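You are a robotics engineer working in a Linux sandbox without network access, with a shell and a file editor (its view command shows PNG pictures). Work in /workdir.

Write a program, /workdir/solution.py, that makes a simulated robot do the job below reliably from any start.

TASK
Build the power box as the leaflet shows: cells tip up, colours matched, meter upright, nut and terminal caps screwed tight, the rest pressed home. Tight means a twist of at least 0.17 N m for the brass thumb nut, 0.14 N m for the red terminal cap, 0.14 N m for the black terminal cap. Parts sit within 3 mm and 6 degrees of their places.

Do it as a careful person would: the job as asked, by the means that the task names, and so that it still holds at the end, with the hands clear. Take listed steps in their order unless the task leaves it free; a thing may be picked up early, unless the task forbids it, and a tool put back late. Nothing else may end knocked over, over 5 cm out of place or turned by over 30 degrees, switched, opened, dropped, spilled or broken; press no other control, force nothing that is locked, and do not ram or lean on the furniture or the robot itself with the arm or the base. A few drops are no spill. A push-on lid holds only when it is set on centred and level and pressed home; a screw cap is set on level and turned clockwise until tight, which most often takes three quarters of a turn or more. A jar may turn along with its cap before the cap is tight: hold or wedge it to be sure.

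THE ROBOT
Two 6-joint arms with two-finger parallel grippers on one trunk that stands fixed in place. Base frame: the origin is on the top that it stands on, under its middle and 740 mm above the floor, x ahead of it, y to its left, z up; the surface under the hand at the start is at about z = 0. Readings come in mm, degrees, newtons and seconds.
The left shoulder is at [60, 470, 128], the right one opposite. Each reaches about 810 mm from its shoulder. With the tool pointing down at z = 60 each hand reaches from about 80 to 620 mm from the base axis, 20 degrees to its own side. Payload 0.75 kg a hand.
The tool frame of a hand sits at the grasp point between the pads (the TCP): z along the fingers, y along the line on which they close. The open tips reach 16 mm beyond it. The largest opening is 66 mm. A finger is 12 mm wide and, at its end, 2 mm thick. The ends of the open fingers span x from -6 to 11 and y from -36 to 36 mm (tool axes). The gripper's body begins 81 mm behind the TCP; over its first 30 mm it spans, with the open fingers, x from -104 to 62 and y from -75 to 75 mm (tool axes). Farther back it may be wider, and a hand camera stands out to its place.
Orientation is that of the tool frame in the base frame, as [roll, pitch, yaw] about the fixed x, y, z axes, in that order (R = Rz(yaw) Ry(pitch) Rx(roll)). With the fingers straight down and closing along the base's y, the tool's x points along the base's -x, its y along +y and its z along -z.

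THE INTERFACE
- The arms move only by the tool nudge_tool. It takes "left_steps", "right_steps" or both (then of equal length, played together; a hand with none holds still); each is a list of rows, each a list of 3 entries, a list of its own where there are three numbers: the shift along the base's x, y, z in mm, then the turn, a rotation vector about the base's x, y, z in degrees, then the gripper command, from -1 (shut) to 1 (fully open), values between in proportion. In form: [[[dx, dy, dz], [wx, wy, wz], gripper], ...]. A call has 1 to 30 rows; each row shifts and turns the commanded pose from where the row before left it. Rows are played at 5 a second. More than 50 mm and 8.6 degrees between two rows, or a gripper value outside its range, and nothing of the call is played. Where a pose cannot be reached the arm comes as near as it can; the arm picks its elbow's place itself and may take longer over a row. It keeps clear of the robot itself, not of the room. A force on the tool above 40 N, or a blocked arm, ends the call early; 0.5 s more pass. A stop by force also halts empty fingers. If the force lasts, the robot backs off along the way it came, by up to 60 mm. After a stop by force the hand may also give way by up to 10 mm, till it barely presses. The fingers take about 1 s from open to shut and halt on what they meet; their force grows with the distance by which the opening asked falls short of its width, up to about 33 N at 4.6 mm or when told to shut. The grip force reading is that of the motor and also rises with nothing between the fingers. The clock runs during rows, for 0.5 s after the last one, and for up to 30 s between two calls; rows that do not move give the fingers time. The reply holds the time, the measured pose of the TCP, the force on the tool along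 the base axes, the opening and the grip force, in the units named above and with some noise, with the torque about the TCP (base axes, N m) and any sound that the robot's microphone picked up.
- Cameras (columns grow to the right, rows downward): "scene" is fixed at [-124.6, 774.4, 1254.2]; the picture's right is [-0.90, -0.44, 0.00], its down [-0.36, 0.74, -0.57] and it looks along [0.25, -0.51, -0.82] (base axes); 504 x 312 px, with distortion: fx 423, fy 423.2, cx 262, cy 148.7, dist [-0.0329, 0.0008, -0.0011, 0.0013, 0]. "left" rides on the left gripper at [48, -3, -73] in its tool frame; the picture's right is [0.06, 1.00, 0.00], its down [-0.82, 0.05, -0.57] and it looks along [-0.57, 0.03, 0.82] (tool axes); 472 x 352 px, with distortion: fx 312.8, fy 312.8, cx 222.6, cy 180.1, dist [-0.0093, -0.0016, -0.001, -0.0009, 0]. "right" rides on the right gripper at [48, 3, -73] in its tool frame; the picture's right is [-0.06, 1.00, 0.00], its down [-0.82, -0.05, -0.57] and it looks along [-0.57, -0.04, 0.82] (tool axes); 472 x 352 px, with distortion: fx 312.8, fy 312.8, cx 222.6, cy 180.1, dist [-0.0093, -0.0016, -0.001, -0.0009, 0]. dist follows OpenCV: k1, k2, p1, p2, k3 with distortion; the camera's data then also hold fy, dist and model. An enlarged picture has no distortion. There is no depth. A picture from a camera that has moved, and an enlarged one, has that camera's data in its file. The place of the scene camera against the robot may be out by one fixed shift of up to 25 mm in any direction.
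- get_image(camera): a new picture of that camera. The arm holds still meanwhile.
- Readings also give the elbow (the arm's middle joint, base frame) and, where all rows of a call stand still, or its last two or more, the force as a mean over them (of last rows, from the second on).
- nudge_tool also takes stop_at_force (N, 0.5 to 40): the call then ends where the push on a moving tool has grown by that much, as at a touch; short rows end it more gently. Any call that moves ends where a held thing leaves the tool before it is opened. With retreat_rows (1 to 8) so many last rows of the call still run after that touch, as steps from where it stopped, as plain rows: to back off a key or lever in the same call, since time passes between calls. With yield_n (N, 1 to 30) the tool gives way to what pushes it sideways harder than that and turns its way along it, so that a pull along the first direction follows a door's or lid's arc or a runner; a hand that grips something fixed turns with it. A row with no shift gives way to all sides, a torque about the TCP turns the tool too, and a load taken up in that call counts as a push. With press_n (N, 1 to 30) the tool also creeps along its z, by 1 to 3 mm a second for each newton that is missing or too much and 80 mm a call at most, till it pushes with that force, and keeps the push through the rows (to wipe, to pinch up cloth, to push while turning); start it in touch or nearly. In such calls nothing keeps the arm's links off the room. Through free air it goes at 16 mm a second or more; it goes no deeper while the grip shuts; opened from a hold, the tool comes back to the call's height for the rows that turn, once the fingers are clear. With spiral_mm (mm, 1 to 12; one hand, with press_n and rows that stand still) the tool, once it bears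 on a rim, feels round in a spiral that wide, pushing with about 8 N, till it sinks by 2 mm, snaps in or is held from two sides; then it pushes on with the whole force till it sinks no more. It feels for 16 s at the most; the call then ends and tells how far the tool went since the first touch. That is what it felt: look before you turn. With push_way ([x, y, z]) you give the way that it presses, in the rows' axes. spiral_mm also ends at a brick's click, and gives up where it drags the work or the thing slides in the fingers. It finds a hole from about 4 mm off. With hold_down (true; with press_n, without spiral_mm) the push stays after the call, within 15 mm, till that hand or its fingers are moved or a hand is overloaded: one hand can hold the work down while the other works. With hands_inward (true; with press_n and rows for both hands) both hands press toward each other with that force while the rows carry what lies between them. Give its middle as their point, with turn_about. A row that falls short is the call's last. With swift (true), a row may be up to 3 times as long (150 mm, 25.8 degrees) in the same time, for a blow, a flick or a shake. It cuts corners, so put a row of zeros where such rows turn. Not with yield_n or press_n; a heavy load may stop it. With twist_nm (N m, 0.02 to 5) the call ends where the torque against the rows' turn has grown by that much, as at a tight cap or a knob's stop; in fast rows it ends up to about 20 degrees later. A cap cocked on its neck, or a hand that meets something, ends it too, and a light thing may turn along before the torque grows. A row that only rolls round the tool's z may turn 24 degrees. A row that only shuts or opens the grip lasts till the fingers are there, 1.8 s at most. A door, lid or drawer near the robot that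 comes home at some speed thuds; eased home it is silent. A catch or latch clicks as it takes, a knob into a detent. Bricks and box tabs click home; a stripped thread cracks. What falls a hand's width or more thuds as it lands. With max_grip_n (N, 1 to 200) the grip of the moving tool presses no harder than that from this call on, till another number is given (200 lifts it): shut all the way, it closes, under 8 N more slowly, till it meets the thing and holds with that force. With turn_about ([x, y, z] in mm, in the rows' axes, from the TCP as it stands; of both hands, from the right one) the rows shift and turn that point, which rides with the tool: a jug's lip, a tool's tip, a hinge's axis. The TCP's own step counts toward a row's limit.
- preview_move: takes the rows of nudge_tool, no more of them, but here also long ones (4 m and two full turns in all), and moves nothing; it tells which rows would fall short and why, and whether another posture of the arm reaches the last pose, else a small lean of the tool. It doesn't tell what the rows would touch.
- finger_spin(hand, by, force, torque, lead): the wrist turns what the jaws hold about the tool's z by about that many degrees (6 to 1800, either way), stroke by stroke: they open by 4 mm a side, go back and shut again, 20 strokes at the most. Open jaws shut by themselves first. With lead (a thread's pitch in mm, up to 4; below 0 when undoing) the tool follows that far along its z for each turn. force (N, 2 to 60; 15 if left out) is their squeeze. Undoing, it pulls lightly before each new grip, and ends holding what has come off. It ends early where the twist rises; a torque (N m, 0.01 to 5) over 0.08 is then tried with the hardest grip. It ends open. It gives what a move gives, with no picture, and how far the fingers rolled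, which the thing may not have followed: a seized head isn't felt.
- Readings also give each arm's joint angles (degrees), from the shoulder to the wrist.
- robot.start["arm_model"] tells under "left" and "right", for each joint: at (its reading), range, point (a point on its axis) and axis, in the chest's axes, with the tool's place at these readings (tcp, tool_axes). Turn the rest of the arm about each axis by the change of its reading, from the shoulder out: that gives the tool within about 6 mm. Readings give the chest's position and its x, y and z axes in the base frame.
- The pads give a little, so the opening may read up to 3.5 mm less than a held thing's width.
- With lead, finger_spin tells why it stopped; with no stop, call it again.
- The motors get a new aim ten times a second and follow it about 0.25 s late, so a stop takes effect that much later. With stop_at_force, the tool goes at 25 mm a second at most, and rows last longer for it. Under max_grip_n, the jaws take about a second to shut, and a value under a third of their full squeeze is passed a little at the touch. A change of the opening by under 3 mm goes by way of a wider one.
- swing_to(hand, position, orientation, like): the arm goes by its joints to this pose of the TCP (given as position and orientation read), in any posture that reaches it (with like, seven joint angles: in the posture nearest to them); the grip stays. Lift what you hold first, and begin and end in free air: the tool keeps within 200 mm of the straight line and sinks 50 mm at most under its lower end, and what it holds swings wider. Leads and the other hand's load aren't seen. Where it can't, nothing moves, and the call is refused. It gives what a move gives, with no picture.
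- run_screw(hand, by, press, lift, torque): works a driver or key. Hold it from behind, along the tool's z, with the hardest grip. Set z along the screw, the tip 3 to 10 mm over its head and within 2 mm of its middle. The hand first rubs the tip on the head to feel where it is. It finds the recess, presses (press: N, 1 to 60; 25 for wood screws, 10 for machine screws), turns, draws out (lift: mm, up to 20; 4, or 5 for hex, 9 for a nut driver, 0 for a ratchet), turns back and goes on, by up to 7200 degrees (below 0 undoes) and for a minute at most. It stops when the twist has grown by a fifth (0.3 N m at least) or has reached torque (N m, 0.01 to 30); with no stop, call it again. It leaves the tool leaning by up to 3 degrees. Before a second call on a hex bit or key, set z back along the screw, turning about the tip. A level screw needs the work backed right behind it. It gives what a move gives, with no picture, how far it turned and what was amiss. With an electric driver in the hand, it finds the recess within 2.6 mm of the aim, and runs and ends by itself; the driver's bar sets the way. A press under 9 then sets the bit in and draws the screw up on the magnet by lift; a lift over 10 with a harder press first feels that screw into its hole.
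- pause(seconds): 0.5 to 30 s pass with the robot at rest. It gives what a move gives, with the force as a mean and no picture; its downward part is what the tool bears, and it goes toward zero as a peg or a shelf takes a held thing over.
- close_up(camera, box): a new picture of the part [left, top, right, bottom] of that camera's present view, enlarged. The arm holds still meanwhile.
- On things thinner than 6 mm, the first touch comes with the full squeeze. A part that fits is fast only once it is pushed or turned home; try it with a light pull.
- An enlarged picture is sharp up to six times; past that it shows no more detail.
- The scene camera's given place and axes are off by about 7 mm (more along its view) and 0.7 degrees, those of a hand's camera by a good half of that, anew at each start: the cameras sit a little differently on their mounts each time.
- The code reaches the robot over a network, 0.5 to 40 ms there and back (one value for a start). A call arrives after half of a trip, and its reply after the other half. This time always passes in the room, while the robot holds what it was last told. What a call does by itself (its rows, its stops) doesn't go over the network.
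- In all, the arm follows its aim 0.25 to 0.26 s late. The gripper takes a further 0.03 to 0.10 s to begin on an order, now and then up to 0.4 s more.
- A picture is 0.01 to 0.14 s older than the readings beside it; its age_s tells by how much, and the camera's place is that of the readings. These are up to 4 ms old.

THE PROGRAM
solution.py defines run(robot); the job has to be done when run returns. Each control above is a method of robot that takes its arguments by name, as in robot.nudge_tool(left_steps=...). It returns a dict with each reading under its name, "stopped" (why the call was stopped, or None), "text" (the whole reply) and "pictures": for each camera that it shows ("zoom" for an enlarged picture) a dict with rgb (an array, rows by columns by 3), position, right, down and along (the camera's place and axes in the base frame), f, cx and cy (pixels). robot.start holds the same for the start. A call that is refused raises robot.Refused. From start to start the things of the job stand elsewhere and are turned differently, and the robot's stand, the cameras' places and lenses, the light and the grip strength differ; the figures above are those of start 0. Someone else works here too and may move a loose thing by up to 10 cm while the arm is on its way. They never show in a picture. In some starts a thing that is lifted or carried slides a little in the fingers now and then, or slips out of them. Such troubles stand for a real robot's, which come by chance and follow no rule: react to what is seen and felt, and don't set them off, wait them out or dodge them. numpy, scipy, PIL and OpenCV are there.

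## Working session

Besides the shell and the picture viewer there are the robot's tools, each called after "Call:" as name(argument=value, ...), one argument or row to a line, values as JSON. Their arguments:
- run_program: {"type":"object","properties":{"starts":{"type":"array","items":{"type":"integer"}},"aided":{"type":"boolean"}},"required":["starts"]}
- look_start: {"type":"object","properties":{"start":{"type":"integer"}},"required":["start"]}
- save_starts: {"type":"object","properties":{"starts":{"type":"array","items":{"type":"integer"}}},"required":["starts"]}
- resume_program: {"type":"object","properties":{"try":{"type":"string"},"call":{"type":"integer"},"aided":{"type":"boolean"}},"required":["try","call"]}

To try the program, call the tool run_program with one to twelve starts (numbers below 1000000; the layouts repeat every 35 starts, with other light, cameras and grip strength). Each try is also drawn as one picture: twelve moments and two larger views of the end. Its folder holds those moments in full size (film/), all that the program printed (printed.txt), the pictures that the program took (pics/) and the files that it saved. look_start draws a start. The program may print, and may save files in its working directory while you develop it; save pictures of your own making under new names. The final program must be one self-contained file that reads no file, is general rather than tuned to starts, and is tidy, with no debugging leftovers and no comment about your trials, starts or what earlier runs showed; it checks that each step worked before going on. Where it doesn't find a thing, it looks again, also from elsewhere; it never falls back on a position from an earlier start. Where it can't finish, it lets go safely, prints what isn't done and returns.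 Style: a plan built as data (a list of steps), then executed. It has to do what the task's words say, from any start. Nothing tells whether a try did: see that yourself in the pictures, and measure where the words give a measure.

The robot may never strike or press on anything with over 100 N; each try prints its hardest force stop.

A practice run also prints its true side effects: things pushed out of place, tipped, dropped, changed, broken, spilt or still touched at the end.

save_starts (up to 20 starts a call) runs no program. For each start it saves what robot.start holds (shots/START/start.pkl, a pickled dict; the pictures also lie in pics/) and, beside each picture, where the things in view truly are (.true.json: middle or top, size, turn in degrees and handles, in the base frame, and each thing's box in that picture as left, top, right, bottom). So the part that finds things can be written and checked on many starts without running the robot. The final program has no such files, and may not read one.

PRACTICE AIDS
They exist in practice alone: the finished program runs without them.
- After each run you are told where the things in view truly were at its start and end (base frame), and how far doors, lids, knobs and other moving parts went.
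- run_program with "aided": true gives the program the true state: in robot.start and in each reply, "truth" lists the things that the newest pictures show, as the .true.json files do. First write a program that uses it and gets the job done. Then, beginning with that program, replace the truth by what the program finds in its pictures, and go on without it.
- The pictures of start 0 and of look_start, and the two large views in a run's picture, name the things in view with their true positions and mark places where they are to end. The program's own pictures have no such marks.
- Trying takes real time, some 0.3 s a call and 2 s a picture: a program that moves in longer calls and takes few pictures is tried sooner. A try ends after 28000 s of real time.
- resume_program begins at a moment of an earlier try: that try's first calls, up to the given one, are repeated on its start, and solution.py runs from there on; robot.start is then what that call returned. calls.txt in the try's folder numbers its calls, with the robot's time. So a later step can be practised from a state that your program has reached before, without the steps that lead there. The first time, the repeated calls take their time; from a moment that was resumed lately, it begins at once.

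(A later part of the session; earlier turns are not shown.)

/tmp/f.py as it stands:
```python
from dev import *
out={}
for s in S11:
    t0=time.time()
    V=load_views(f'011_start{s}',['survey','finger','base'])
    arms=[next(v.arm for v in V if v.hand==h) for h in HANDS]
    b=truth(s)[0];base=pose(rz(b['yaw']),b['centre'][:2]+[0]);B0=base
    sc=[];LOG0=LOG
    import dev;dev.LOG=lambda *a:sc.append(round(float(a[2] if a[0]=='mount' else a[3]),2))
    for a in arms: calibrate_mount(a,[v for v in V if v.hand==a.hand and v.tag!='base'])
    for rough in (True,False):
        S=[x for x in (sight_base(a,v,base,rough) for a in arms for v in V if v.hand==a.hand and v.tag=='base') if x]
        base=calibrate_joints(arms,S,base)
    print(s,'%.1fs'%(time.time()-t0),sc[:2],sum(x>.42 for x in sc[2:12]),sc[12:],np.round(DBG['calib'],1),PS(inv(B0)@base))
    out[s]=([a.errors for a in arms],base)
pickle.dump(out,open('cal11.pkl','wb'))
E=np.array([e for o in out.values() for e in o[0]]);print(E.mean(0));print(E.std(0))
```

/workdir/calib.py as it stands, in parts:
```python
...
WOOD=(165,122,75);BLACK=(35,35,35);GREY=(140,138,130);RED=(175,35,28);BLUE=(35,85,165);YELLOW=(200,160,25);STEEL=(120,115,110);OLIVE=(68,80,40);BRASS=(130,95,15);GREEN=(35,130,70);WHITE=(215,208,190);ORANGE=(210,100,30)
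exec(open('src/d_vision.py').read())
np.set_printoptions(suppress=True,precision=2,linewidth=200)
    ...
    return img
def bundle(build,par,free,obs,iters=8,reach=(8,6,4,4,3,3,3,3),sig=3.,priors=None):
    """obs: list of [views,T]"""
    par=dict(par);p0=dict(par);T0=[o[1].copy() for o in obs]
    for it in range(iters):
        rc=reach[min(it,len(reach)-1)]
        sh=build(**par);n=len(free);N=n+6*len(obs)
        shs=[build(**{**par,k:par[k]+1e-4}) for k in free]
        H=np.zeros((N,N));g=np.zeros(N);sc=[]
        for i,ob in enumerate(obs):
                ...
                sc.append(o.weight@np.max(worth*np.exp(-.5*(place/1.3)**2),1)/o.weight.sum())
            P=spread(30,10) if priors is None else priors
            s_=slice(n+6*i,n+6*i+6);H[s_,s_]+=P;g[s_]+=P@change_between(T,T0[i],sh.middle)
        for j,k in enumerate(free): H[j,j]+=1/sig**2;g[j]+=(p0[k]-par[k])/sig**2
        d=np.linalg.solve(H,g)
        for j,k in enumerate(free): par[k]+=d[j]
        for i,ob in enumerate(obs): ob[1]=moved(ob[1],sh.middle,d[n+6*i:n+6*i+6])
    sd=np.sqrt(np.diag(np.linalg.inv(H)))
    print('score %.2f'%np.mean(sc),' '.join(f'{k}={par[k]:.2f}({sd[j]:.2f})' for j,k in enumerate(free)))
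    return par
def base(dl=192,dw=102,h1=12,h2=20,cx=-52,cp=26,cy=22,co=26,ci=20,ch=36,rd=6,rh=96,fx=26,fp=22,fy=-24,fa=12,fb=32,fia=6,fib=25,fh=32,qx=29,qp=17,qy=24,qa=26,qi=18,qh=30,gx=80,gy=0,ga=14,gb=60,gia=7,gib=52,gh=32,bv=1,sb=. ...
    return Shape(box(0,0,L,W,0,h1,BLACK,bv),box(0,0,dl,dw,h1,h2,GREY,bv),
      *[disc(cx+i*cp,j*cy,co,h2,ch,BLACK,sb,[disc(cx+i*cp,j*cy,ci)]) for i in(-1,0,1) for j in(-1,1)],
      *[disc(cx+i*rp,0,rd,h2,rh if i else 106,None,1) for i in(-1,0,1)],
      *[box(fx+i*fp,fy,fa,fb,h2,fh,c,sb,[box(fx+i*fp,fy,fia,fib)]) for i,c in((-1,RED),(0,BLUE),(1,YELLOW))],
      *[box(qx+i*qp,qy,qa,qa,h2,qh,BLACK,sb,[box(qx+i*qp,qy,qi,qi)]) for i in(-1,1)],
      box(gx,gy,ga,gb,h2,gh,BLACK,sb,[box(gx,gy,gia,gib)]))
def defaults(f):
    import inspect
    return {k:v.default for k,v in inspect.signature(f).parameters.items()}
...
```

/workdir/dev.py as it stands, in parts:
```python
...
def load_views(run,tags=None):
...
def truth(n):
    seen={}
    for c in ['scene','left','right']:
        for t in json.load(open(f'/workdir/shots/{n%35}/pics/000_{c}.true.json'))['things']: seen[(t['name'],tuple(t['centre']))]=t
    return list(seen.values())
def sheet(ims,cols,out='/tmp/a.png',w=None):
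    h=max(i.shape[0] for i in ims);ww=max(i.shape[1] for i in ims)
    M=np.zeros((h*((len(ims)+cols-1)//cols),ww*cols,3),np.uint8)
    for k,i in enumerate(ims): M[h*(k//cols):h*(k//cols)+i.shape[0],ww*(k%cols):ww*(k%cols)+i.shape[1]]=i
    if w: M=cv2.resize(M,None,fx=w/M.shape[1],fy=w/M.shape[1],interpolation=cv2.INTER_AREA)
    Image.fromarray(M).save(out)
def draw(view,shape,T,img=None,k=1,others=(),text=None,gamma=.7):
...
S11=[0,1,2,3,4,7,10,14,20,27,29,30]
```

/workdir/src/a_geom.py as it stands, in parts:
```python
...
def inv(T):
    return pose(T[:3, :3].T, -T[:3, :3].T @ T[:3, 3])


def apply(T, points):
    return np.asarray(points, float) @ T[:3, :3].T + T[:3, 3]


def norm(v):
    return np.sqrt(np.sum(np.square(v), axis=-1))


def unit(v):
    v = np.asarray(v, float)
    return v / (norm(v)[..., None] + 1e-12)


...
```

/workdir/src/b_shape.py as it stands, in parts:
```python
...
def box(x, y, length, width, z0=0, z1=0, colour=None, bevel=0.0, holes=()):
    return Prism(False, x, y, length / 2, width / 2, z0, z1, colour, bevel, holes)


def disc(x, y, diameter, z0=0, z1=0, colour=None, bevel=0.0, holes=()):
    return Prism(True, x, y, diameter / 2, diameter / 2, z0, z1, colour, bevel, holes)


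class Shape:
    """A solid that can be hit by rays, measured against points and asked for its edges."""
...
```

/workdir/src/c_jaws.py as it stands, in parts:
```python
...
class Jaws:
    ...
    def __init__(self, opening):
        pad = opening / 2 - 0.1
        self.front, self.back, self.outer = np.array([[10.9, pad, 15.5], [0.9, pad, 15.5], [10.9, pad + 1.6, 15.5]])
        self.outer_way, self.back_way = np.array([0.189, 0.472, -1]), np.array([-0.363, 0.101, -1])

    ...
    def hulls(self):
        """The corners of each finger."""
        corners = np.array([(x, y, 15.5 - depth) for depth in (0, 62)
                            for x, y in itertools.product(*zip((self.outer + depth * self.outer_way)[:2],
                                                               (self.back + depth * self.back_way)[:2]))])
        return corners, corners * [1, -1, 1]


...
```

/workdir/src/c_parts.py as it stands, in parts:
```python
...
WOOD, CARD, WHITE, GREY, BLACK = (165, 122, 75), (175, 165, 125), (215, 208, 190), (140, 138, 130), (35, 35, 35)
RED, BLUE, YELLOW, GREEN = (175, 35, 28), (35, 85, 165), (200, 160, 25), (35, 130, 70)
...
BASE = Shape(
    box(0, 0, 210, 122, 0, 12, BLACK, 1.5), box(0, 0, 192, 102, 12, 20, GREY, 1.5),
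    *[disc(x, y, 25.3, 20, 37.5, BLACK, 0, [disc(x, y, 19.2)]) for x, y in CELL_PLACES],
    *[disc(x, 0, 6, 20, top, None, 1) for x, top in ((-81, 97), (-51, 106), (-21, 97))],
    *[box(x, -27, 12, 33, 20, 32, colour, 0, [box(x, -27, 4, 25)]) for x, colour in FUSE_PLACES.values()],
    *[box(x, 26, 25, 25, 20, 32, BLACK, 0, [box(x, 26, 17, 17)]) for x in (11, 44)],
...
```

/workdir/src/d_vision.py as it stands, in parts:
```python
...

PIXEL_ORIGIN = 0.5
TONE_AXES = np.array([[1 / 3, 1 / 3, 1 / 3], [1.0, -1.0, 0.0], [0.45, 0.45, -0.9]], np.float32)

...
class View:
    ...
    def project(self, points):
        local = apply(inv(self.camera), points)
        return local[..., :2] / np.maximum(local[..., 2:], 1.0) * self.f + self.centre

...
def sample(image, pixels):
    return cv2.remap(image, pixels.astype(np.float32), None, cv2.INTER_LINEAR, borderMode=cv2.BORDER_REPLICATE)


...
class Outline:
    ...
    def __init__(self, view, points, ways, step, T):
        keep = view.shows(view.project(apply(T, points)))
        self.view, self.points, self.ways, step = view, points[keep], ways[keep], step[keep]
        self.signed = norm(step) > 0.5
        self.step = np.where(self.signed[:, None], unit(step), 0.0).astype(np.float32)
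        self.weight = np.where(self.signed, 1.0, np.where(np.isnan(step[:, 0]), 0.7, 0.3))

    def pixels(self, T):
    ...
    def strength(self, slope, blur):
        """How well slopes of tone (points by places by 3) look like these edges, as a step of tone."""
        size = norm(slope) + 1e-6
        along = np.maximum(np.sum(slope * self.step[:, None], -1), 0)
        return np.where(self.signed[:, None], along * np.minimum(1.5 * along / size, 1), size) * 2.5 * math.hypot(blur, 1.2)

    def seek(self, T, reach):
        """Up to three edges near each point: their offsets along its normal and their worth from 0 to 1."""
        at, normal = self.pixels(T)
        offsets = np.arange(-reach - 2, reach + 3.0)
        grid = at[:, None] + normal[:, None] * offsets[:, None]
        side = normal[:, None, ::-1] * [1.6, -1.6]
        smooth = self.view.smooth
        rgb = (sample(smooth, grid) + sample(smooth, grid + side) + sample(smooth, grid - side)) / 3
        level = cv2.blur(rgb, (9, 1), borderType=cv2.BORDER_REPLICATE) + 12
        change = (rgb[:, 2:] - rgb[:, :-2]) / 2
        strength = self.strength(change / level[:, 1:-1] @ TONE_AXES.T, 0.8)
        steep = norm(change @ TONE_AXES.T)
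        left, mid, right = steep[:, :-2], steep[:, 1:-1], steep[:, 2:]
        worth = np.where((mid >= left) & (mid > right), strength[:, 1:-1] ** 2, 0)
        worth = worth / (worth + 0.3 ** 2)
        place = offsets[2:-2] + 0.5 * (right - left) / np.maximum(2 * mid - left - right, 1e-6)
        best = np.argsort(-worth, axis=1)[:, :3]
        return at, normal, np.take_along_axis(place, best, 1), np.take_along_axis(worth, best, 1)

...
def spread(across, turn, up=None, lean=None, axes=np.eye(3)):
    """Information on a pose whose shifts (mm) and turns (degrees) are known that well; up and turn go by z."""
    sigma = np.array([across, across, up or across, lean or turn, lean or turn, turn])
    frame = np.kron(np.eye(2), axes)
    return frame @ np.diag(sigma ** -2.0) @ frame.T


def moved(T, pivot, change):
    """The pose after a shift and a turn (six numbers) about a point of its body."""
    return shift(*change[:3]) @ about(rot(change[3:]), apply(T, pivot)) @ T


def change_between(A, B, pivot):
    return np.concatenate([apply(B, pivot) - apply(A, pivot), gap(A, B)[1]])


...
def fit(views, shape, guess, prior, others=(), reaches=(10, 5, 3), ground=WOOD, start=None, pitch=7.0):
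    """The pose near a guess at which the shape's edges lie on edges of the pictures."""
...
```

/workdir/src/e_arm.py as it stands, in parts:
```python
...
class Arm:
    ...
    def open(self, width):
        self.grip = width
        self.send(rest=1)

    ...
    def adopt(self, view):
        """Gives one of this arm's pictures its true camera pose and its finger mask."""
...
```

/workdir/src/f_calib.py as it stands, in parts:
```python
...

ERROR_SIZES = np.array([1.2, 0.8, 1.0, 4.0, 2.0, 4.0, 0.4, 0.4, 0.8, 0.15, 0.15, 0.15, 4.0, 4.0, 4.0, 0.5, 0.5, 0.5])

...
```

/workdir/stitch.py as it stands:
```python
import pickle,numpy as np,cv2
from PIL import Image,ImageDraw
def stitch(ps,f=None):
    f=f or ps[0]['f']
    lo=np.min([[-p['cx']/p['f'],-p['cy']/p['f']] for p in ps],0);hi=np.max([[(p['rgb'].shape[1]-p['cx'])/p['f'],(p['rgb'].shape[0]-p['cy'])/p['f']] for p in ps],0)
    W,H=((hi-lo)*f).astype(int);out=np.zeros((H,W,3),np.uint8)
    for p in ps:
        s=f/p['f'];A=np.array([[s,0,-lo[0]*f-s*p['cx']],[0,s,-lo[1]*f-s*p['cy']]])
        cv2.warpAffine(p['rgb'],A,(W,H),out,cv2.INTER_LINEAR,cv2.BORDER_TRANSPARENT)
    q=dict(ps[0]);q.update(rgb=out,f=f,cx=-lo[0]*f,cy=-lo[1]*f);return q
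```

```bash
cd /workdir && sed -i 's/\[\[10.9, pad, 15.5\], \[0.9, pad, 15.5\], \[10.9, pad + 1.6, 15.5\]\]/[[8.9, pad, 15.5], [-1.1, pad, 15.5], [8.9, pad + 1.6, 15.5]]/' src/c_jaws.py && sed -i 's/^out={}/out={};ERROR_SIZES[6:12]=[3,3,3,1,1,.1]/' /tmp/f.py && sed -i 's/sc\[:2\],sum(x>.42 for x in sc\[2:12\]),sc\[12:\],/arms[0].errors[6:11],arms[1].errors[6:11],/' /tmp/f.py && ./py /tmp/f.py
```

```text
0 4.0s [ 0.59  0.17  0.61 -0.   -0.1 ] [-0.45 -0.38  0.74 -0.09  0.04] [0.9 0.9 0.9 0.5 0.8 1.1 0.6 1.1 1.5 1.1] [3.2 2.4 0.0 | 0.0 0.0 0.4]
1 4.0s [-0.15 -0.81 -0.46  0.03  0.08] [-0.54  0.5   0.24 -0.15  0.13] [0.6 1.3 1.  1.2 1.2 0.8 0.7 0.7 1.1 0.8] [-0.8 8.8 0.0 | 0.0 0.0 0.1]
2 3.8s [ 0.94  0.28 -0.17  0.15 -0.05] [-1.24 -0.54  0.79  0.08 -0.01] [0.6 0.5 0.8 0.6 0.5 1.4 2.2 0.9 1.3 1. ] [1.4 2.4 0.0 | 0.0 0.0 0.7]
3 4.1s [ 0.51  0.55 -0.28  0.08 -0.01] [ 0.12 -0.62 -0.28 -0.05  0.11] [1.  1.5 1.6 1.3 2.4 1.8 1.3 1.  1.  1.3] [2.6 2.1 0.0 | 0.0 0.0 0.2]
4 3.8s [-0.68  1.06  1.01 -0.15 -0.01] [-0.54  0.34  1.25 -0.4   0.  ] [1.7 1.7 1.7 1.3 2.4 1.4 1.5 1.7 1.2 1.6] [-3.8 -1.1 0.0 | 0.0 0.0 0.1]
7 3.8s [-0.95  0.24  2.8   0.1  -0.  ] [-1.9   0.41  0.28 -0.2   0.04] [2.  1.8 0.9 1.1 1.7 1.6 3.3 1.7 1.7 2.2] [-1.0 -0.8 0.0 | 0.0 0.0 -0.3]
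10 3.7s [ 0.51 -0.7   0.11  0.2  -0.03] [-1.85 -0.47  1.1  -0.08 -0.04] [0.5 0.9 0.7 1.1 1.7 2.  1.3 0.8 2.1 1.3] [2.8 4.4 0.0 | 0.0 0.0 -0.9]
14 4.0s [-0.18 -1.68 -0.07  0.06 -0.34] [-0.5  -0.83 -0.97 -0.03  0.08] [2.5 0.6 1.  1.9 1.5 1.  0.6 3.5 1.2] [-4.5 5.7 0.0 | 0.0 0.0 -0.4]
20 3.8s [-0.83  1.09  1.14 -0.13  0.07] [ 0.64 -1.17  0.4  -0.35 -0.21] [2.5 1.8 3.3 2.3 2.5 5.3 2.3 4.3 4.4 5. ] [-2.2 1.8 0.0 | 0.0 0.0 0.1]
27 3.9s [ 0.47 -0.22  0.18 -0.05 -0.06] [-1.12 -0.9   1.34 -0.13 -0.07] [2.  1.4 1.1 1.  2.3 1.7 1.4 1.6 1.5 2.1] [0.3 -6.0 0.0 | 0.0 0.0 0.7]
29 3.9s [-3.55  0.62  2.18  0.11  0.04] [ 0.45  1.51  0.09 -0.07 -0.11] [3.5 3.9 2.8 3.2 3.8 2.  2.3 1.8 5.4 1.9] [1.2 1.4 0.0 | 0.0 0.0 -0.2]
30 3.8s [-0.01  0.04  0.6   0.31 -0.08] [-0.15 -0.38  0.22 -0.2  -0.01] [2.1 1.3 0.7 1.  0.9 3.7 0.9 0.8 1.2 1.1] [-2.2 -1.0 0.0 | 0.0 0.0 0.1]
[-0.06  0.11 -0.2   0.17 -0.31 -0.6  -0.43 -0.08  0.54 -0.04 -0.02 -0.    0.2  -0.08 -0.94 -0.05  0.05 -0.05]
[0.89 0.31 0.33 2.68 1.3  2.39 0.99 0.76 0.82 0.16 0.1  0.   3.6  1.9  4.72 0.17 0.18 0.21]
```

```bash
cd /workdir && sed -i 's/\[\[8.9, pad, 15.5\], \[-1.1, pad, 15.5\], \[8.9, pad + 1.6, 15.5\]\]/[[8.5, pad, TIP], [-1.5, pad, TIP], [8.5, pad + 1.6, TIP]]/; s/15.5 - depth/TIP - depth/' src/c_jaws.py && sed -i 's/4.0, 0.4, 0.4, 0.8, 0.15/4.0, 0.7, 0.6, 0.8, 0.15/' src/f_calib.py && sed -i 's/ERROR_SIZES\[6:12\]=\[3,3,3,1,1,.1\]//' /tmp/f.py && ./py /tmp/f.py >/dev/null; cp /tmp/f.py cal11.py; cat > /tmp/g.py <<'E'
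from dev import *
C=pickle.load(open('cal11.pkl','rb'));ims=[]
for s in (20,):
    V=load_views(f'011_start{s}',['base']);E,base=C[s]
    for v in V:
        v.arm.errors=E[v.hand=='right'];v.arm.adopt(v)
        f=fit([v],BASE,base,spread(20,4),reaches=(7,4,3))
        d=change_between(base,f.T,BASE.middle);print(v.hand,v.q,np.r_[d[:3]@v.camera[:3,:3],d[3:]@v.camera[:3,:3]],np.sqrt(np.diag(np.linalg.inv(f.information))))
        ims.append(draw(v,BASE,f.T,text='%.2f'%f.score))
sheet(ims[2:],4)
E
./py /tmp/g.py
```

```text
left [-37.43  28.8   40.92  -5.25 111.7  100.55] [ 0.38 -0.15 -0.93 -0.52  0.1   0.06] [0.3  0.26 0.43 0.2  0.24 0.18]
left [ -1.06 -10.04 101.02 -34.93  77.24 151.26] [-0.68 -0.5  -0.28 -0.27  0.17 -0.11] [0.27 0.45 0.36 0.2  0.18 0.15]
left [-128.62   -9.62  100.17   27.55  114.49  -49.02] [-0.15  0.05  0.9   0.02 -0.31 -0.44] [0.47 0.38 0.45 0.14 0.14 0.08]
left [-62.5  -12.12 111.15 -27.77  48.77 -92.7 ] [ 0.11 -0.2   0.1   0.35  0.26 -0.02] [0.16 0.14 0.39 0.16 0.16 0.08]
left [ -14.71   16.26   58.65  -47.55   88.7  -164.28] [-0.25  0.5   0.06 -0.2   0.65  0.06] [0.36 0.32 0.55 0.2  0.24 0.18]
right [  69.85   24.04   39.03  -22.9    97.28 -122.14] [ 0.57 -0.57  1.58 -1.26 -1.73  0.07] [0.17 0.17 0.54 0.24 0.26 0.1 ]
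right [   9.65   -7.17   97.73   33.04   73.15 -144.78] [0.24 0.25 1.54 0.32 0.04 0.05] [0.42 0.79 0.67 0.2  0.17 0.13]
right [  64.14  -13.77  119.25  -11.85   19.91 -148.95] [ 0.43 -0.16 -0.61 -0.26 -1.41 -0.08] [0.16 0.23 0.45 0.3  0.23 0.13]
right [ 54.85  27.87  51.89  20.09 116.44   8.83] [-1.22 -0.45  0.76  0.21  1.23 -0.14] [0.17 0.23 0.48 0.3  0.22 0.14]
right [ 31.59  -5.8   76.55  41.9   75.15 146.51] [ 2.03  0.94 -0.35  0.99 -1.39 -0.23] [0.18 0.29 0.77 0.28 0.25 0.12]
```

View /tmp/a.png

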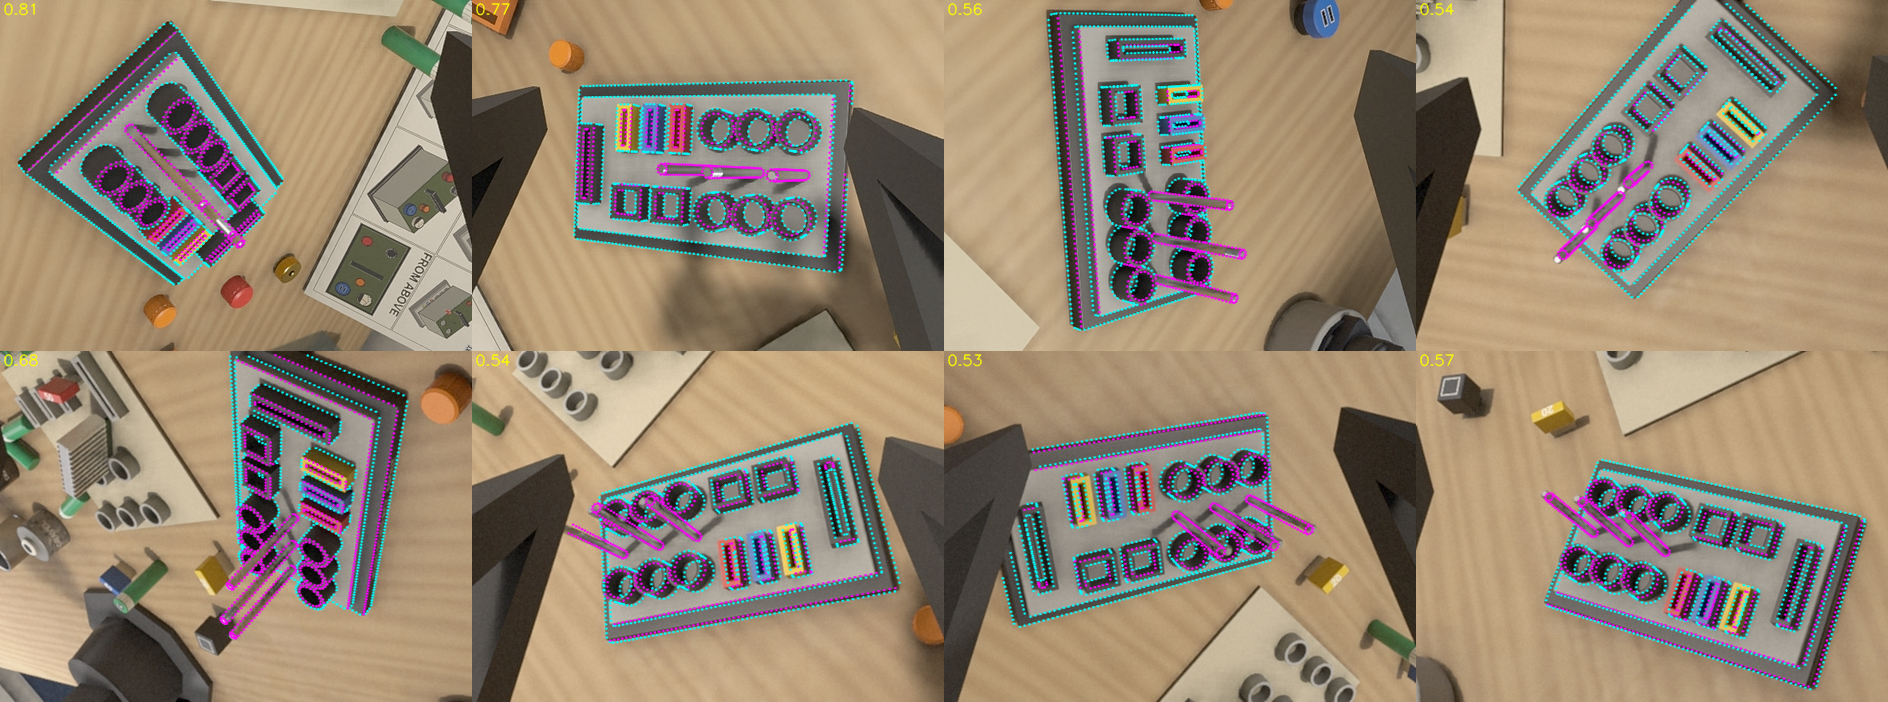

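```bash
cd /workdir && cat > /tmp/g.py <<'E'
from dev import *
C=pickle.load(open('cal11.pkl','rb'));ims=[]
for s in (20,):
    V=load_views(f'011_start{s}',['base']);E,base=C[s];print(E[1])
    for v in V[5:]:
        v.arm.errors=E[v.hand=='right'];v.arm.adopt(v)
        T=base;o=[]
        for i in range(4):
            f=fit([v],BASE,T,spread(20,4),reaches=(14,10,7,4,3));T=f.T
            d=change_between(base,f.T,BASE.middle);o+=[round(f.score,2),d[3:]@v.camera[:3,:3]]
        print(*o)
        ims.append(draw(v,BASE,f.T,text='%.2f'%f.score,k=2))
sheet(ims[3:],2)
E
./py /tmp/g.py
```

```text
[-0.84  0.18 -0.48  3.87 -0.12  0.16  0.34 -0.19 -0.09 -0.09 -0.04  0.   -0.02 -1.75  0.82 -0.22 -0.2  -0.23]
0.54 [-1.26 -1.73  0.07] 0.54 [-1.28 -1.74  0.07] 0.54 [-1.27 -1.74  0.07] 0.54 [-1.27 -1.74  0.07]
0.68 [0.32 0.04 0.05] 0.68 [0.32 0.04 0.05] 0.68 [0.32 0.04 0.05] 0.68 [0.33 0.04 0.05]
0.54 [-0.26 -1.42 -0.08] 0.54 [-0.21 -1.42 -0.1 ] 0.54 [-0.21 -1.42 -0.1 ] 0.54 [-0.22 -1.42 -0.1 ]
0.53 [ 0.1   1.22 -0.18] 0.53 [ 0.13  1.26 -0.18] 0.53 [ 0.1   1.24 -0.19] 0.53 [ 0.12  1.25 -0.18]
0.57 [ 0.96 -1.39 -0.22] 0.57 [ 0.98 -1.45 -0.22] 0.57 [ 0.98 -1.45 -0.21] 0.57 [ 0.98 -1.45 -0.21]
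```

View /tmp/a.png

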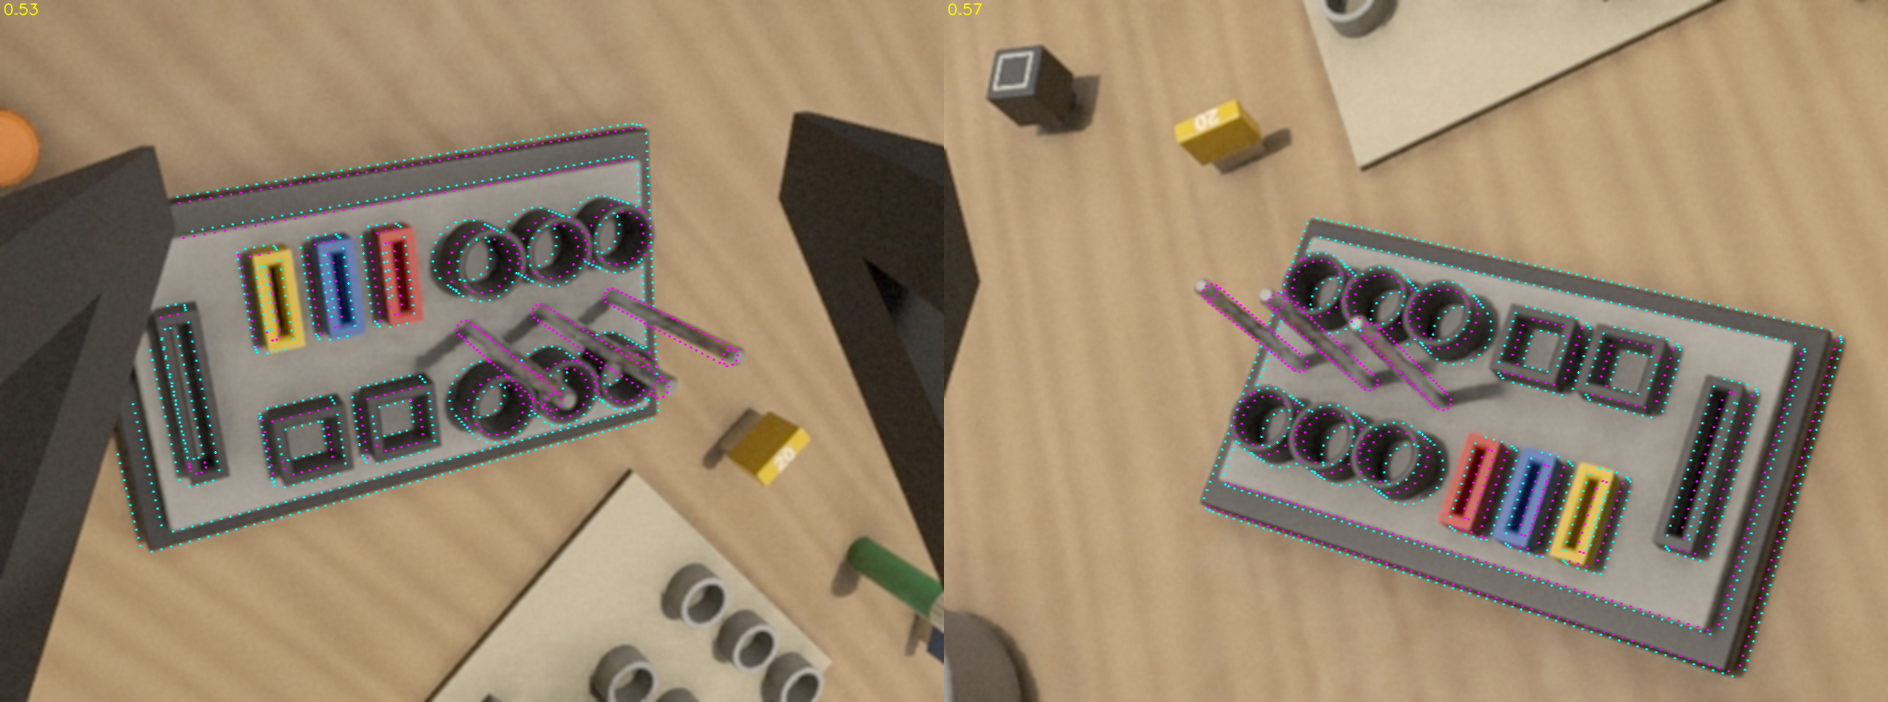

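```bash
cd /workdir && cat > /tmp/g.py <<'E'
from dev import *
C=pickle.load(open('cal11.pkl','rb'));ims=[]
print({tuple(truth(s)[0]['size']) for s in range(35)})
rng=np.random.default_rng(0)
for s in (20,):
    V=load_views(f'011_start{s}',['base']);E,base=C[s]
    for v in V[5:]:
        v.arm.errors=E[v.hand=='right'];v.arm.adopt(v)
        F=[fit([v],BASE,base,spread(20,4),reaches=(5,3,3),start=moved(base,BASE.middle,np.r_[v.camera[:3,:3]@(rng.normal(size=3)*[1,1,5]),rng.normal(size=3)*.7])) for i in range(25)]
        f=max(F,key=lambda f:f.score);d=change_between(base,f.T,BASE.middle)
        print(v.size,v.f,v.centre,np.sort([f.score for f in F])[::-3],d[:3]@v.camera[:3,:3],d[3:]@v.camera[:3,:3])
E
./py /tmp/g.py; ls runs/011_start20/pics | tail -4; cat $(ls runs/011_start20/pics/*zoom.json | tail -1); tail -3 runs/011_start20/calls.txt | cut -c1-200; cat shots/20/pics/000_right.json shots/0/pics/000_right.json
```

```text
{(210.0, 122.0, 106.0)}
[472 351] 585.1 [239.9 177.6] [0.55 0.54 0.54 0.54 0.54 0.54 0.54 0.54 0.54] [ 0.55 -0.56  1.66] [-1.14 -1.61  0.07]
[472 351] 755.0 [233.  166.4] [0.68 0.68 0.68 0.68 0.68 0.67 0.67 0.67 0.67] [0.24 0.25 1.52] [0.32 0.04 0.05]
[472 351] 464.8 [241.2 182.9] [0.59 0.54 0.54 0.54 0.54 0.54 0.54 0.54 0.54] [-2.94  0.52  2.98] [ 0.18  0.25 -0.02]
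[472 351] 462.5 [225.4 152.2] [0.53 0.53 0.53 0.53 0.53 0.53 0.53 0.53 0.52] [-1.43  0.81  1.38] [1.31 1.15 0.38]
[472 351] 745.4 [240.2 202.3] [0.57 0.57 0.57 0.57 0.57 0.57 0.57 0.57 0.56] [-1.22 -0.54  4.25] [0.05 0.06 0.08]
074_zoom.json
074_zoom.png
077_zoom.json
077_zoom.png
{"position": [354.5, -179.7, 492.3], "right": [0.9074, -0.2985, -0.2957], "down": [-0.3791, -0.8853, -0.2694], "along": [-0.1813, 0.3565, -0.9165], "f": 745.4, "cx": 240.7, "cy": 202.8, "age_s": 0.043}66 71.6 s nudge_tool
67 71.6 s close_up
68 75.8 s nudge_tool
{"position": [266.3, -157.9, 335.7], "right": [0.054, 0.9985, -0.0131], "down": [0.8217, -0.037, 0.5687], "along": [0.5674, -0.0414, -0.8224], "f": 312.8, "cx": 222.6, "cy": 180.1, "fy": 312.8, "dist": [-0.0093, -0.0016, -0.001, -0.0009, 0], "model": "radial", "age_s": 0.045}{"position": [218.0, -109.2, 365.3], "right": [0.0542, 0.9984, -0.0123], "down": [0.8217, -0.0376, 0.5687], "along": [0.5674, -0.0409, -0.8225], "f": 312.8, "cx": 222.6, "cy": 180.1, "fy": 312.8, "dist": [-0.0093, -0.0016, -0.001, -0.0009, 0], "model": "radial", "age_s": 0.095}
```

```bash
cd /workdir && ./py - <<'E'
s=open('calib.py').read()
b=s[s.index('def bundle'):s.index('def base(')]+s[s.index('def defaults'):s.index('def sheet')]
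open('dev.py','a').write(b.replace("f'{k}={par[k]:.2f}({sd[j]:.2f})'","f'{k}={par[k]:.1f}'"))
E
cat > /tmp/g.py <<'E'
from dev import *
def base(cx=-51,cp=26,cy=27,c0=0,fx=27,fp=21,fy=-27,qx=27.5,qp=16.5,qy=26,gx=80,gy=0,rp=30,rx=-51,dl=192,dw=102):
    return Shape(box(0,0,210,122,0,12,BLACK,1.5),box(0,0,dl,dw,12,20,GREY,1.5),
      *[disc(cx+i*cp,c0+j*cy,25.3,20,37.5,BLACK,0,[disc(cx+i*cp,c0+j*cy,19.2)]) for i in(-1,0,1) for j in(-1,1)],
      *[disc(rx+i*rp,c0,6,20,97 if i else 106,None,1) for i in(-1,0,1)],
      *[box(fx+i*fp,fy,12,33,20,32,c,0,[box(fx+i*fp,fy,4,25)]) for i,c in((-1,RED),(0,BLUE),(1,YELLOW))],
      *[box(qx+i*qp,qy,25,25,20,32,BLACK,0,[box(qx+i*qp,qy,17,17)]) for i in(-1,1)],
      box(gx,gy,13,59,20,32,BLACK,0,[box(gx,gy,5,51)]))
C=pickle.load(open('cal11.pkl','rb'));ims=[]
for s in S11:
    V=load_views(f'011_start{s}',['base']);E,B=C[s]
    for v in V: v.arm.errors=E[v.hand=='right'];v.arm.adopt(v)
    print(s,end=' ');bundle(base,defaults(base),list(defaults(base)),[[[v],B] for v in V],iters=10,reach=(12,12,10,8,6,4,3),priors=spread(20,1))
    v=min(V,key=lambda v:v.camera[2,2]);g=np.stack(np.meshgrid(np.arange(-115,115,.5),np.arange(70,-70,-.5),[32]),-1)[:,:,0]
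    ims.append(sample(v.rgb,v.project(apply(B,g))))
sheet(ims,4)
E
./py /tmp/g.py
```

```text
0 score 0.65 cx=-51.3 cp=25.9 cy=26.9 c0=-0.0 fx=26.6 fp=21.0 fy=-26.9 qx=27.2 qp=16.5 qy=25.9 gx=79.8 gy=0.1 rp=29.9 rx=-51.5 dl=192.0 dw=101.5
1 score 0.67 cx=-51.0 cp=25.9 cy=27.0 c0=0.0 fx=27.0 fp=21.0 fy=-27.0 qx=27.5 qp=16.5 qy=26.0 gx=80.1 gy=0.1 rp=30.0 rx=-51.1 dl=192.1 dw=101.3
2 score 0.63 cx=-51.2 cp=25.9 cy=26.9 c0=-0.0 fx=26.8 fp=21.0 fy=-27.0 qx=27.3 qp=16.5 qy=26.0 gx=79.9 gy=0.1 rp=30.0 rx=-51.2 dl=192.2 dw=101.7
3 score 0.66 cx=-50.8 cp=26.0 cy=27.0 c0=0.0 fx=27.2 fp=20.9 fy=-26.8 qx=27.8 qp=16.5 qy=26.1 gx=80.2 gy=0.1 rp=30.0 rx=-50.6 dl=192.1 dw=101.5
4 score 0.67 cx=-51.2 cp=25.9 cy=26.9 c0=0.0 fx=26.7 fp=21.0 fy=-26.9 qx=27.2 qp=16.5 qy=25.9 gx=79.6 gy=0.1 rp=29.9 rx=-51.5 dl=192.1 dw=101.4
7 score 0.68 cx=-50.9 cp=26.0 cy=27.0 c0=0.2 fx=27.2 fp=21.0 fy=-26.9 qx=27.6 qp=16.5 qy=26.1 gx=80.1 gy=0.1 rp=30.0 rx=-50.9 dl=191.9 dw=101.7
10 score 0.64 cx=-51.2 cp=26.0 cy=27.0 c0=0.0 fx=26.8 fp=21.0 fy=-27.0 qx=27.3 qp=16.5 qy=25.9 gx=79.7 gy=-0.1 rp=30.0 rx=-51.2 dl=191.9 dw=101.7
14 score 0.59 cx=-51.2 cp=26.0 cy=27.0 c0=0.3 fx=26.9 fp=21.0 fy=-26.8 qx=27.4 qp=16.5 qy=26.2 gx=79.7 gy=0.2 rp=30.0 rx=-51.2 dl=192.1 dw=101.8
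20 score 0.63 cx=-51.0 cp=25.9 cy=26.8 c0=-0.4 fx=26.9 fp=20.9 fy=-27.0 qx=27.6 qp=16.5 qy=25.8 gx=80.2 gy=-0.1 rp=29.8 rx=-51.2 dl=191.2 dw=101.0
27 score 0.71 cx=-51.1 cp=26.0 cy=27.0 c0=-0.2 fx=26.9 fp=21.0 fy=-27.1 qx=27.4 qp=16.5 qy=25.8 gx=79.9 gy=-0.1 rp=29.9 rx=-51.1 dl=191.6 dw=101.6
29 score 0.62 cx=-50.9 cp=26.0 cy=27.0 c0=0.2 fx=26.8 fp=21.0 fy=-26.8 qx=27.6 qp=16.5 qy=26.1 gx=80.6 gy=0.0 rp=30.0 rx=-51.2 dl=192.3 dw=101.3
30 score 0.66 cx=-51.0 cp=25.9 cy=27.0 c0=0.2 fx=26.9 fp=20.9 fy=-26.9 qx=27.4 qp=16.5 qy=26.0 gx=79.8 gy=-0.0 rp=29.9 rx=-50.9 dl=191.6 dw=101.7
```

View /tmp/a.png

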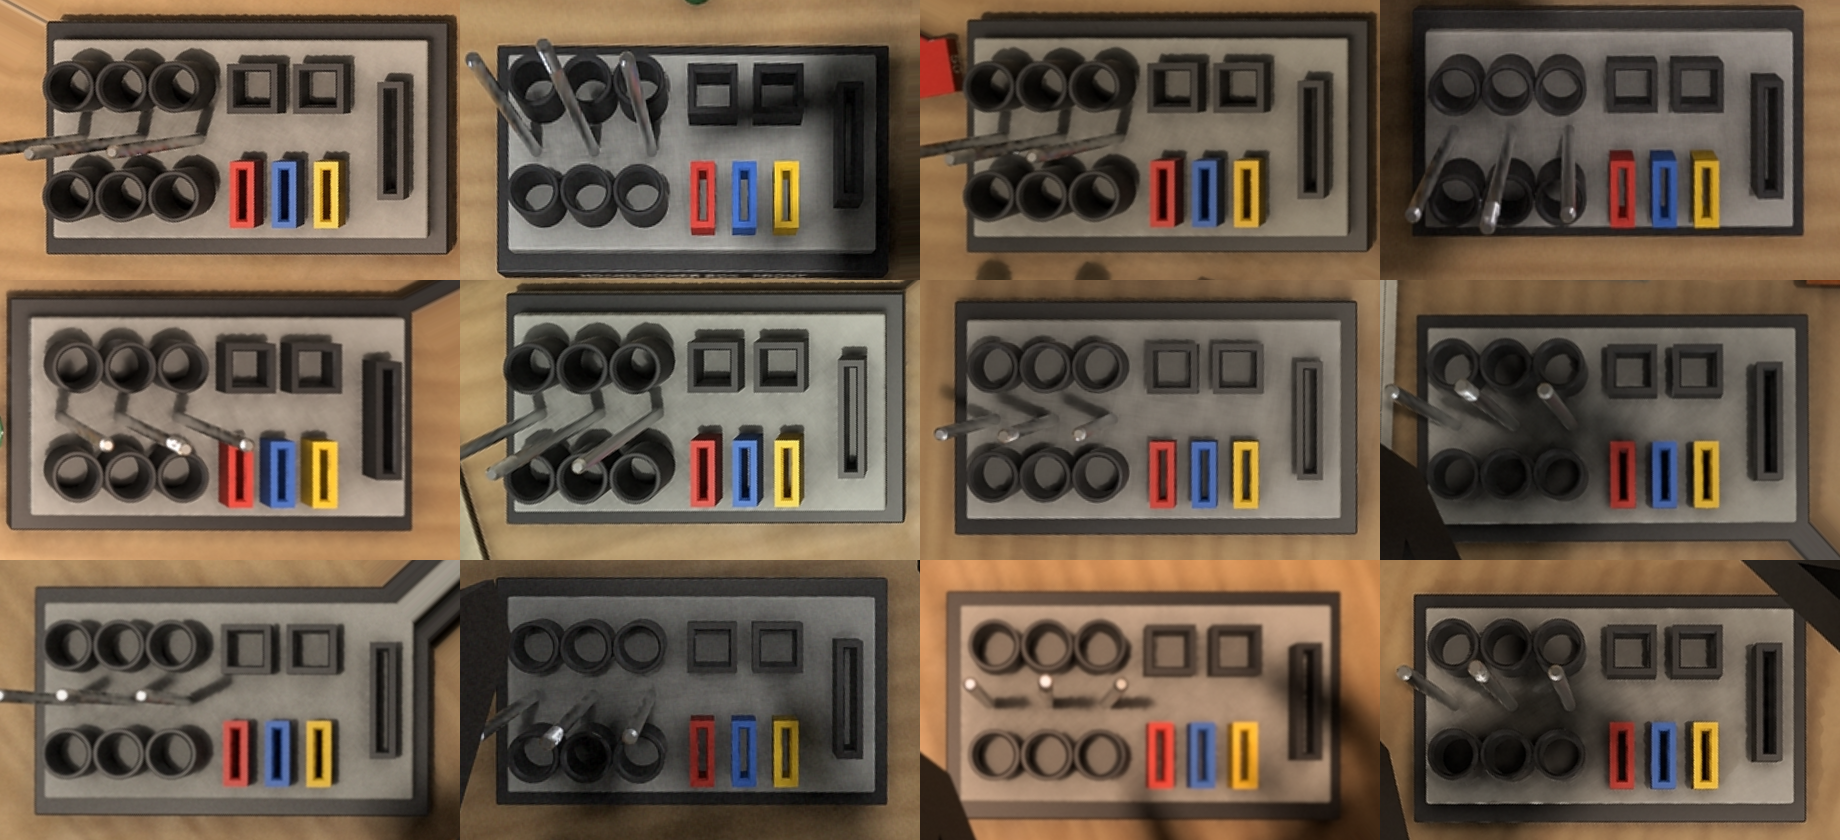

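```bash
cd /workdir && ./py - <<'E'
s=open('src/d_vision.py').read()
s=s.replace('''        self.signed = norm(step) > 0.5
        self.step = np.where(self.signed[:, None], unit(step), 0.0).astype(np.float32)
        self.weight = np.where(self.signed, 1.0, np.where(np.isnan(step[:, 0]), 0.7, 0.3))
''','''        self.signed, coloured = norm(step) > P['signed'], norm(step[:, 1:]) > 0.35
        self.stress = np.where(coloured[:, None], [P['lam'], 1, 1], 1).astype(np.float32)[:, None]
        self.step = np.where(self.signed[:, None], unit(step * self.stress[:, 0]), 0.0).astype(np.float32)
        self.weight = np.where(self.signed, np.where(coloured, P['wc'], 1.0), np.where(np.isnan(step[:, 0]), P['wn'], 0.3))
''')
s=s.replace('''        size = norm(slope) + 1e-6
''','''        slope = slope * self.stress
        size = norm(slope) + 1e-6
''')
s=s.replace("worth + 0.3 ** 2","worth + P['sat'] ** 2")
s=s.replace('PIXEL_ORIGIN = 0.5',"PIXEL_ORIGIN = 0.5\nP=dict(signed=.2,lam=.35,wc=1.5,wn=1,sat=.3)")
open('src/d_vision.py','w').write(s)
E
./py cal11.py | cut -c1-8,66-200
cat > /tmp/g.py <<'E'
from dev import *
C=pickle.load(open('cal11.pkl','rb'));D=[]
for s in S11:
    V=load_views(f'011_start{s}',['base']);E,B=C[s]
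    for v in V: v.arm.errors=E[v.hand=='right'];v.arm.adopt(v);D.append((v,B))
P0=dict(P)
for ch in (dict(signed=.5,lam=1,wc=1,wn=.7),{},dict(signed=.5),dict(lam=.15),dict(lam=.6),dict(wc=2.5),dict(sat=.18),dict(sat=.18,lam=.2),dict(sat=.1,lam=.2)):
    P.update({**P0,**ch});rng=np.random.default_rng(0);R=[]
    for v,B in D:
        f=fit([v],BASE,B,spread(20,4),reaches=(10,6,4,3),start=moved(B,BASE.middle,np.r_[rng.normal(size=3)*2.5,rng.normal(size=3)*.7]))
        d=change_between(B,f.T,BASE.middle);R.append([norm(d[:3]@v.camera[:3,:2]),norm(d[3:]),f.score])
    R=np.array(R);print(ch,np.percentile(R,[50,90,98],axis=0).T.ravel(),(R[:,0]>1.5).sum(),(R[:,1]>.8).sum())
E
./py /tmp/g.py
```

```text
0 4.6s [0.03] [0.9 0.9 1.1 0.8 1.3 1.6 0.9 1.2 2.2 1.3] [3.5 2.5 0.0 | 0.0 0.0 0.4]
1 4.2s [0.04] [0.8 1.4 1.2 1.1 1.4 1.  0.5 0.6 1.6 0.9] [-0.7 8.7 0.0 | 0.0 0.0 0.1]
2 3.9s [0.01] [0.9 0.5 1.1 0.8 0.9 1.6 2.3 0.6 2.  0.9] [1.8 2.4 0.0 | 0.0 0.0 0.7]
3 3.8s [0.04] [1.2 1.8 1.9 1.5 2.6 2.  2.1 1.4 1.1 1.9] [2.9 1.8 0.0 | 0.0 0.0 0.2]
4 3.8s [0.01] [2.2 1.9 1.6 1.4 2.8 1.5 1.8 1.7 1.5 1.4] [-3.8 -1.1 0.0 | 0.0 0.0 0.2]
7 3.9s [0.  ] [2.  2.1 1.2 1.3 1.8 2.  3.6 1.9 2.  2.2] [-1.2 -1.2 0.0 | 0.0 0.0 -0.2]
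10 3.9s -0.03] [0.5 1.3 1.1 1.5 2.1 1.7 1.3 0.9 1.9 1.5] [3.0 4.6 0.0 | 0.0 0.0 -0.9]
14 4.2s -0.  ] [3.1 1.  0.8 2.3 1.9 1.5 0.7 1.8 1.3] [-4.7 5.4 0.0 | 0.0 0.0 -0.5]
20 4.0s -0.04] [2.5 2.2 3.1 2.  1.7 1.4 0.8 1.2 1.5 1.1] [-4.3 0.6 0.0 | 0.0 0.0 -0.4]
27 3.9s -0.03] [1.7 1.3 1.4 1.2 2.2 2.  1.7 1.7 1.6 2.6] [0.2 -6.1 0.0 | 0.0 0.0 0.7]
29 4.1s  0.02] [2.2 1.2 2.7 1.7 1.9 1.7 1.6 1.8 2.2 2.8] [-1.3 2.3 0.0 | 0.0 0.0 0.2]
30 3.9s  0.02] [2.2 1.3 0.9 1.  0.6 0.7 1.1 0.9 1.1 1.1] [-2.3 -1.4 0.0 | 0.0 0.0 0.1]
[-0.06    -0.   -0.21 -0.07 -0.41 -0.08  0.04 -0.06]
[0.88 0. 1.89 4.78 0.18 0.21 0.21]
{'signed': 0.5, 'lam': 1, 'wc': 1, 'wn': 0.7} [0.34 0.87 3.38 0.22 0.57 1.98 0.66 0.75 0.8 ] 8 9
{} [0.29 0.61 0.94 0.21 0.43 0.59 0.6  0.66 0.69] 0 0
{'signed': 0.5} [0.32 0.72 2.82 0.21 0.52 2.02 0.59 0.67 0.7 ] 4 7
{'lam': 0.15} [0.3  0.58 0.94 0.23 0.44 0.63 0.57 0.63 0.66] 0 1
{'lam': 0.6} [0.3  0.61 0.94 0.22 0.42 0.51 0.63 0.7  0.74] 0 0
{'wc': 2.5} [0.3  0.61 0.94 0.21 0.42 0.52 0.58 0.64 0.67] 0 0
{'sat': 0.18} [0.29 0.61 0.94 0.22 0.43 0.58 0.7  0.76 0.79] 0 0
{'sat': 0.18, 'lam': 0.2} [0.31 0.61 0.99 0.22 0.46 0.75 0.67 0.73 0.76] 0 3
{'sat': 0.1, 'lam': 0.2} [0.31 0.61 1.   0.22 0.46 0.83 0.75 0.8  0.83] 1 3
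```

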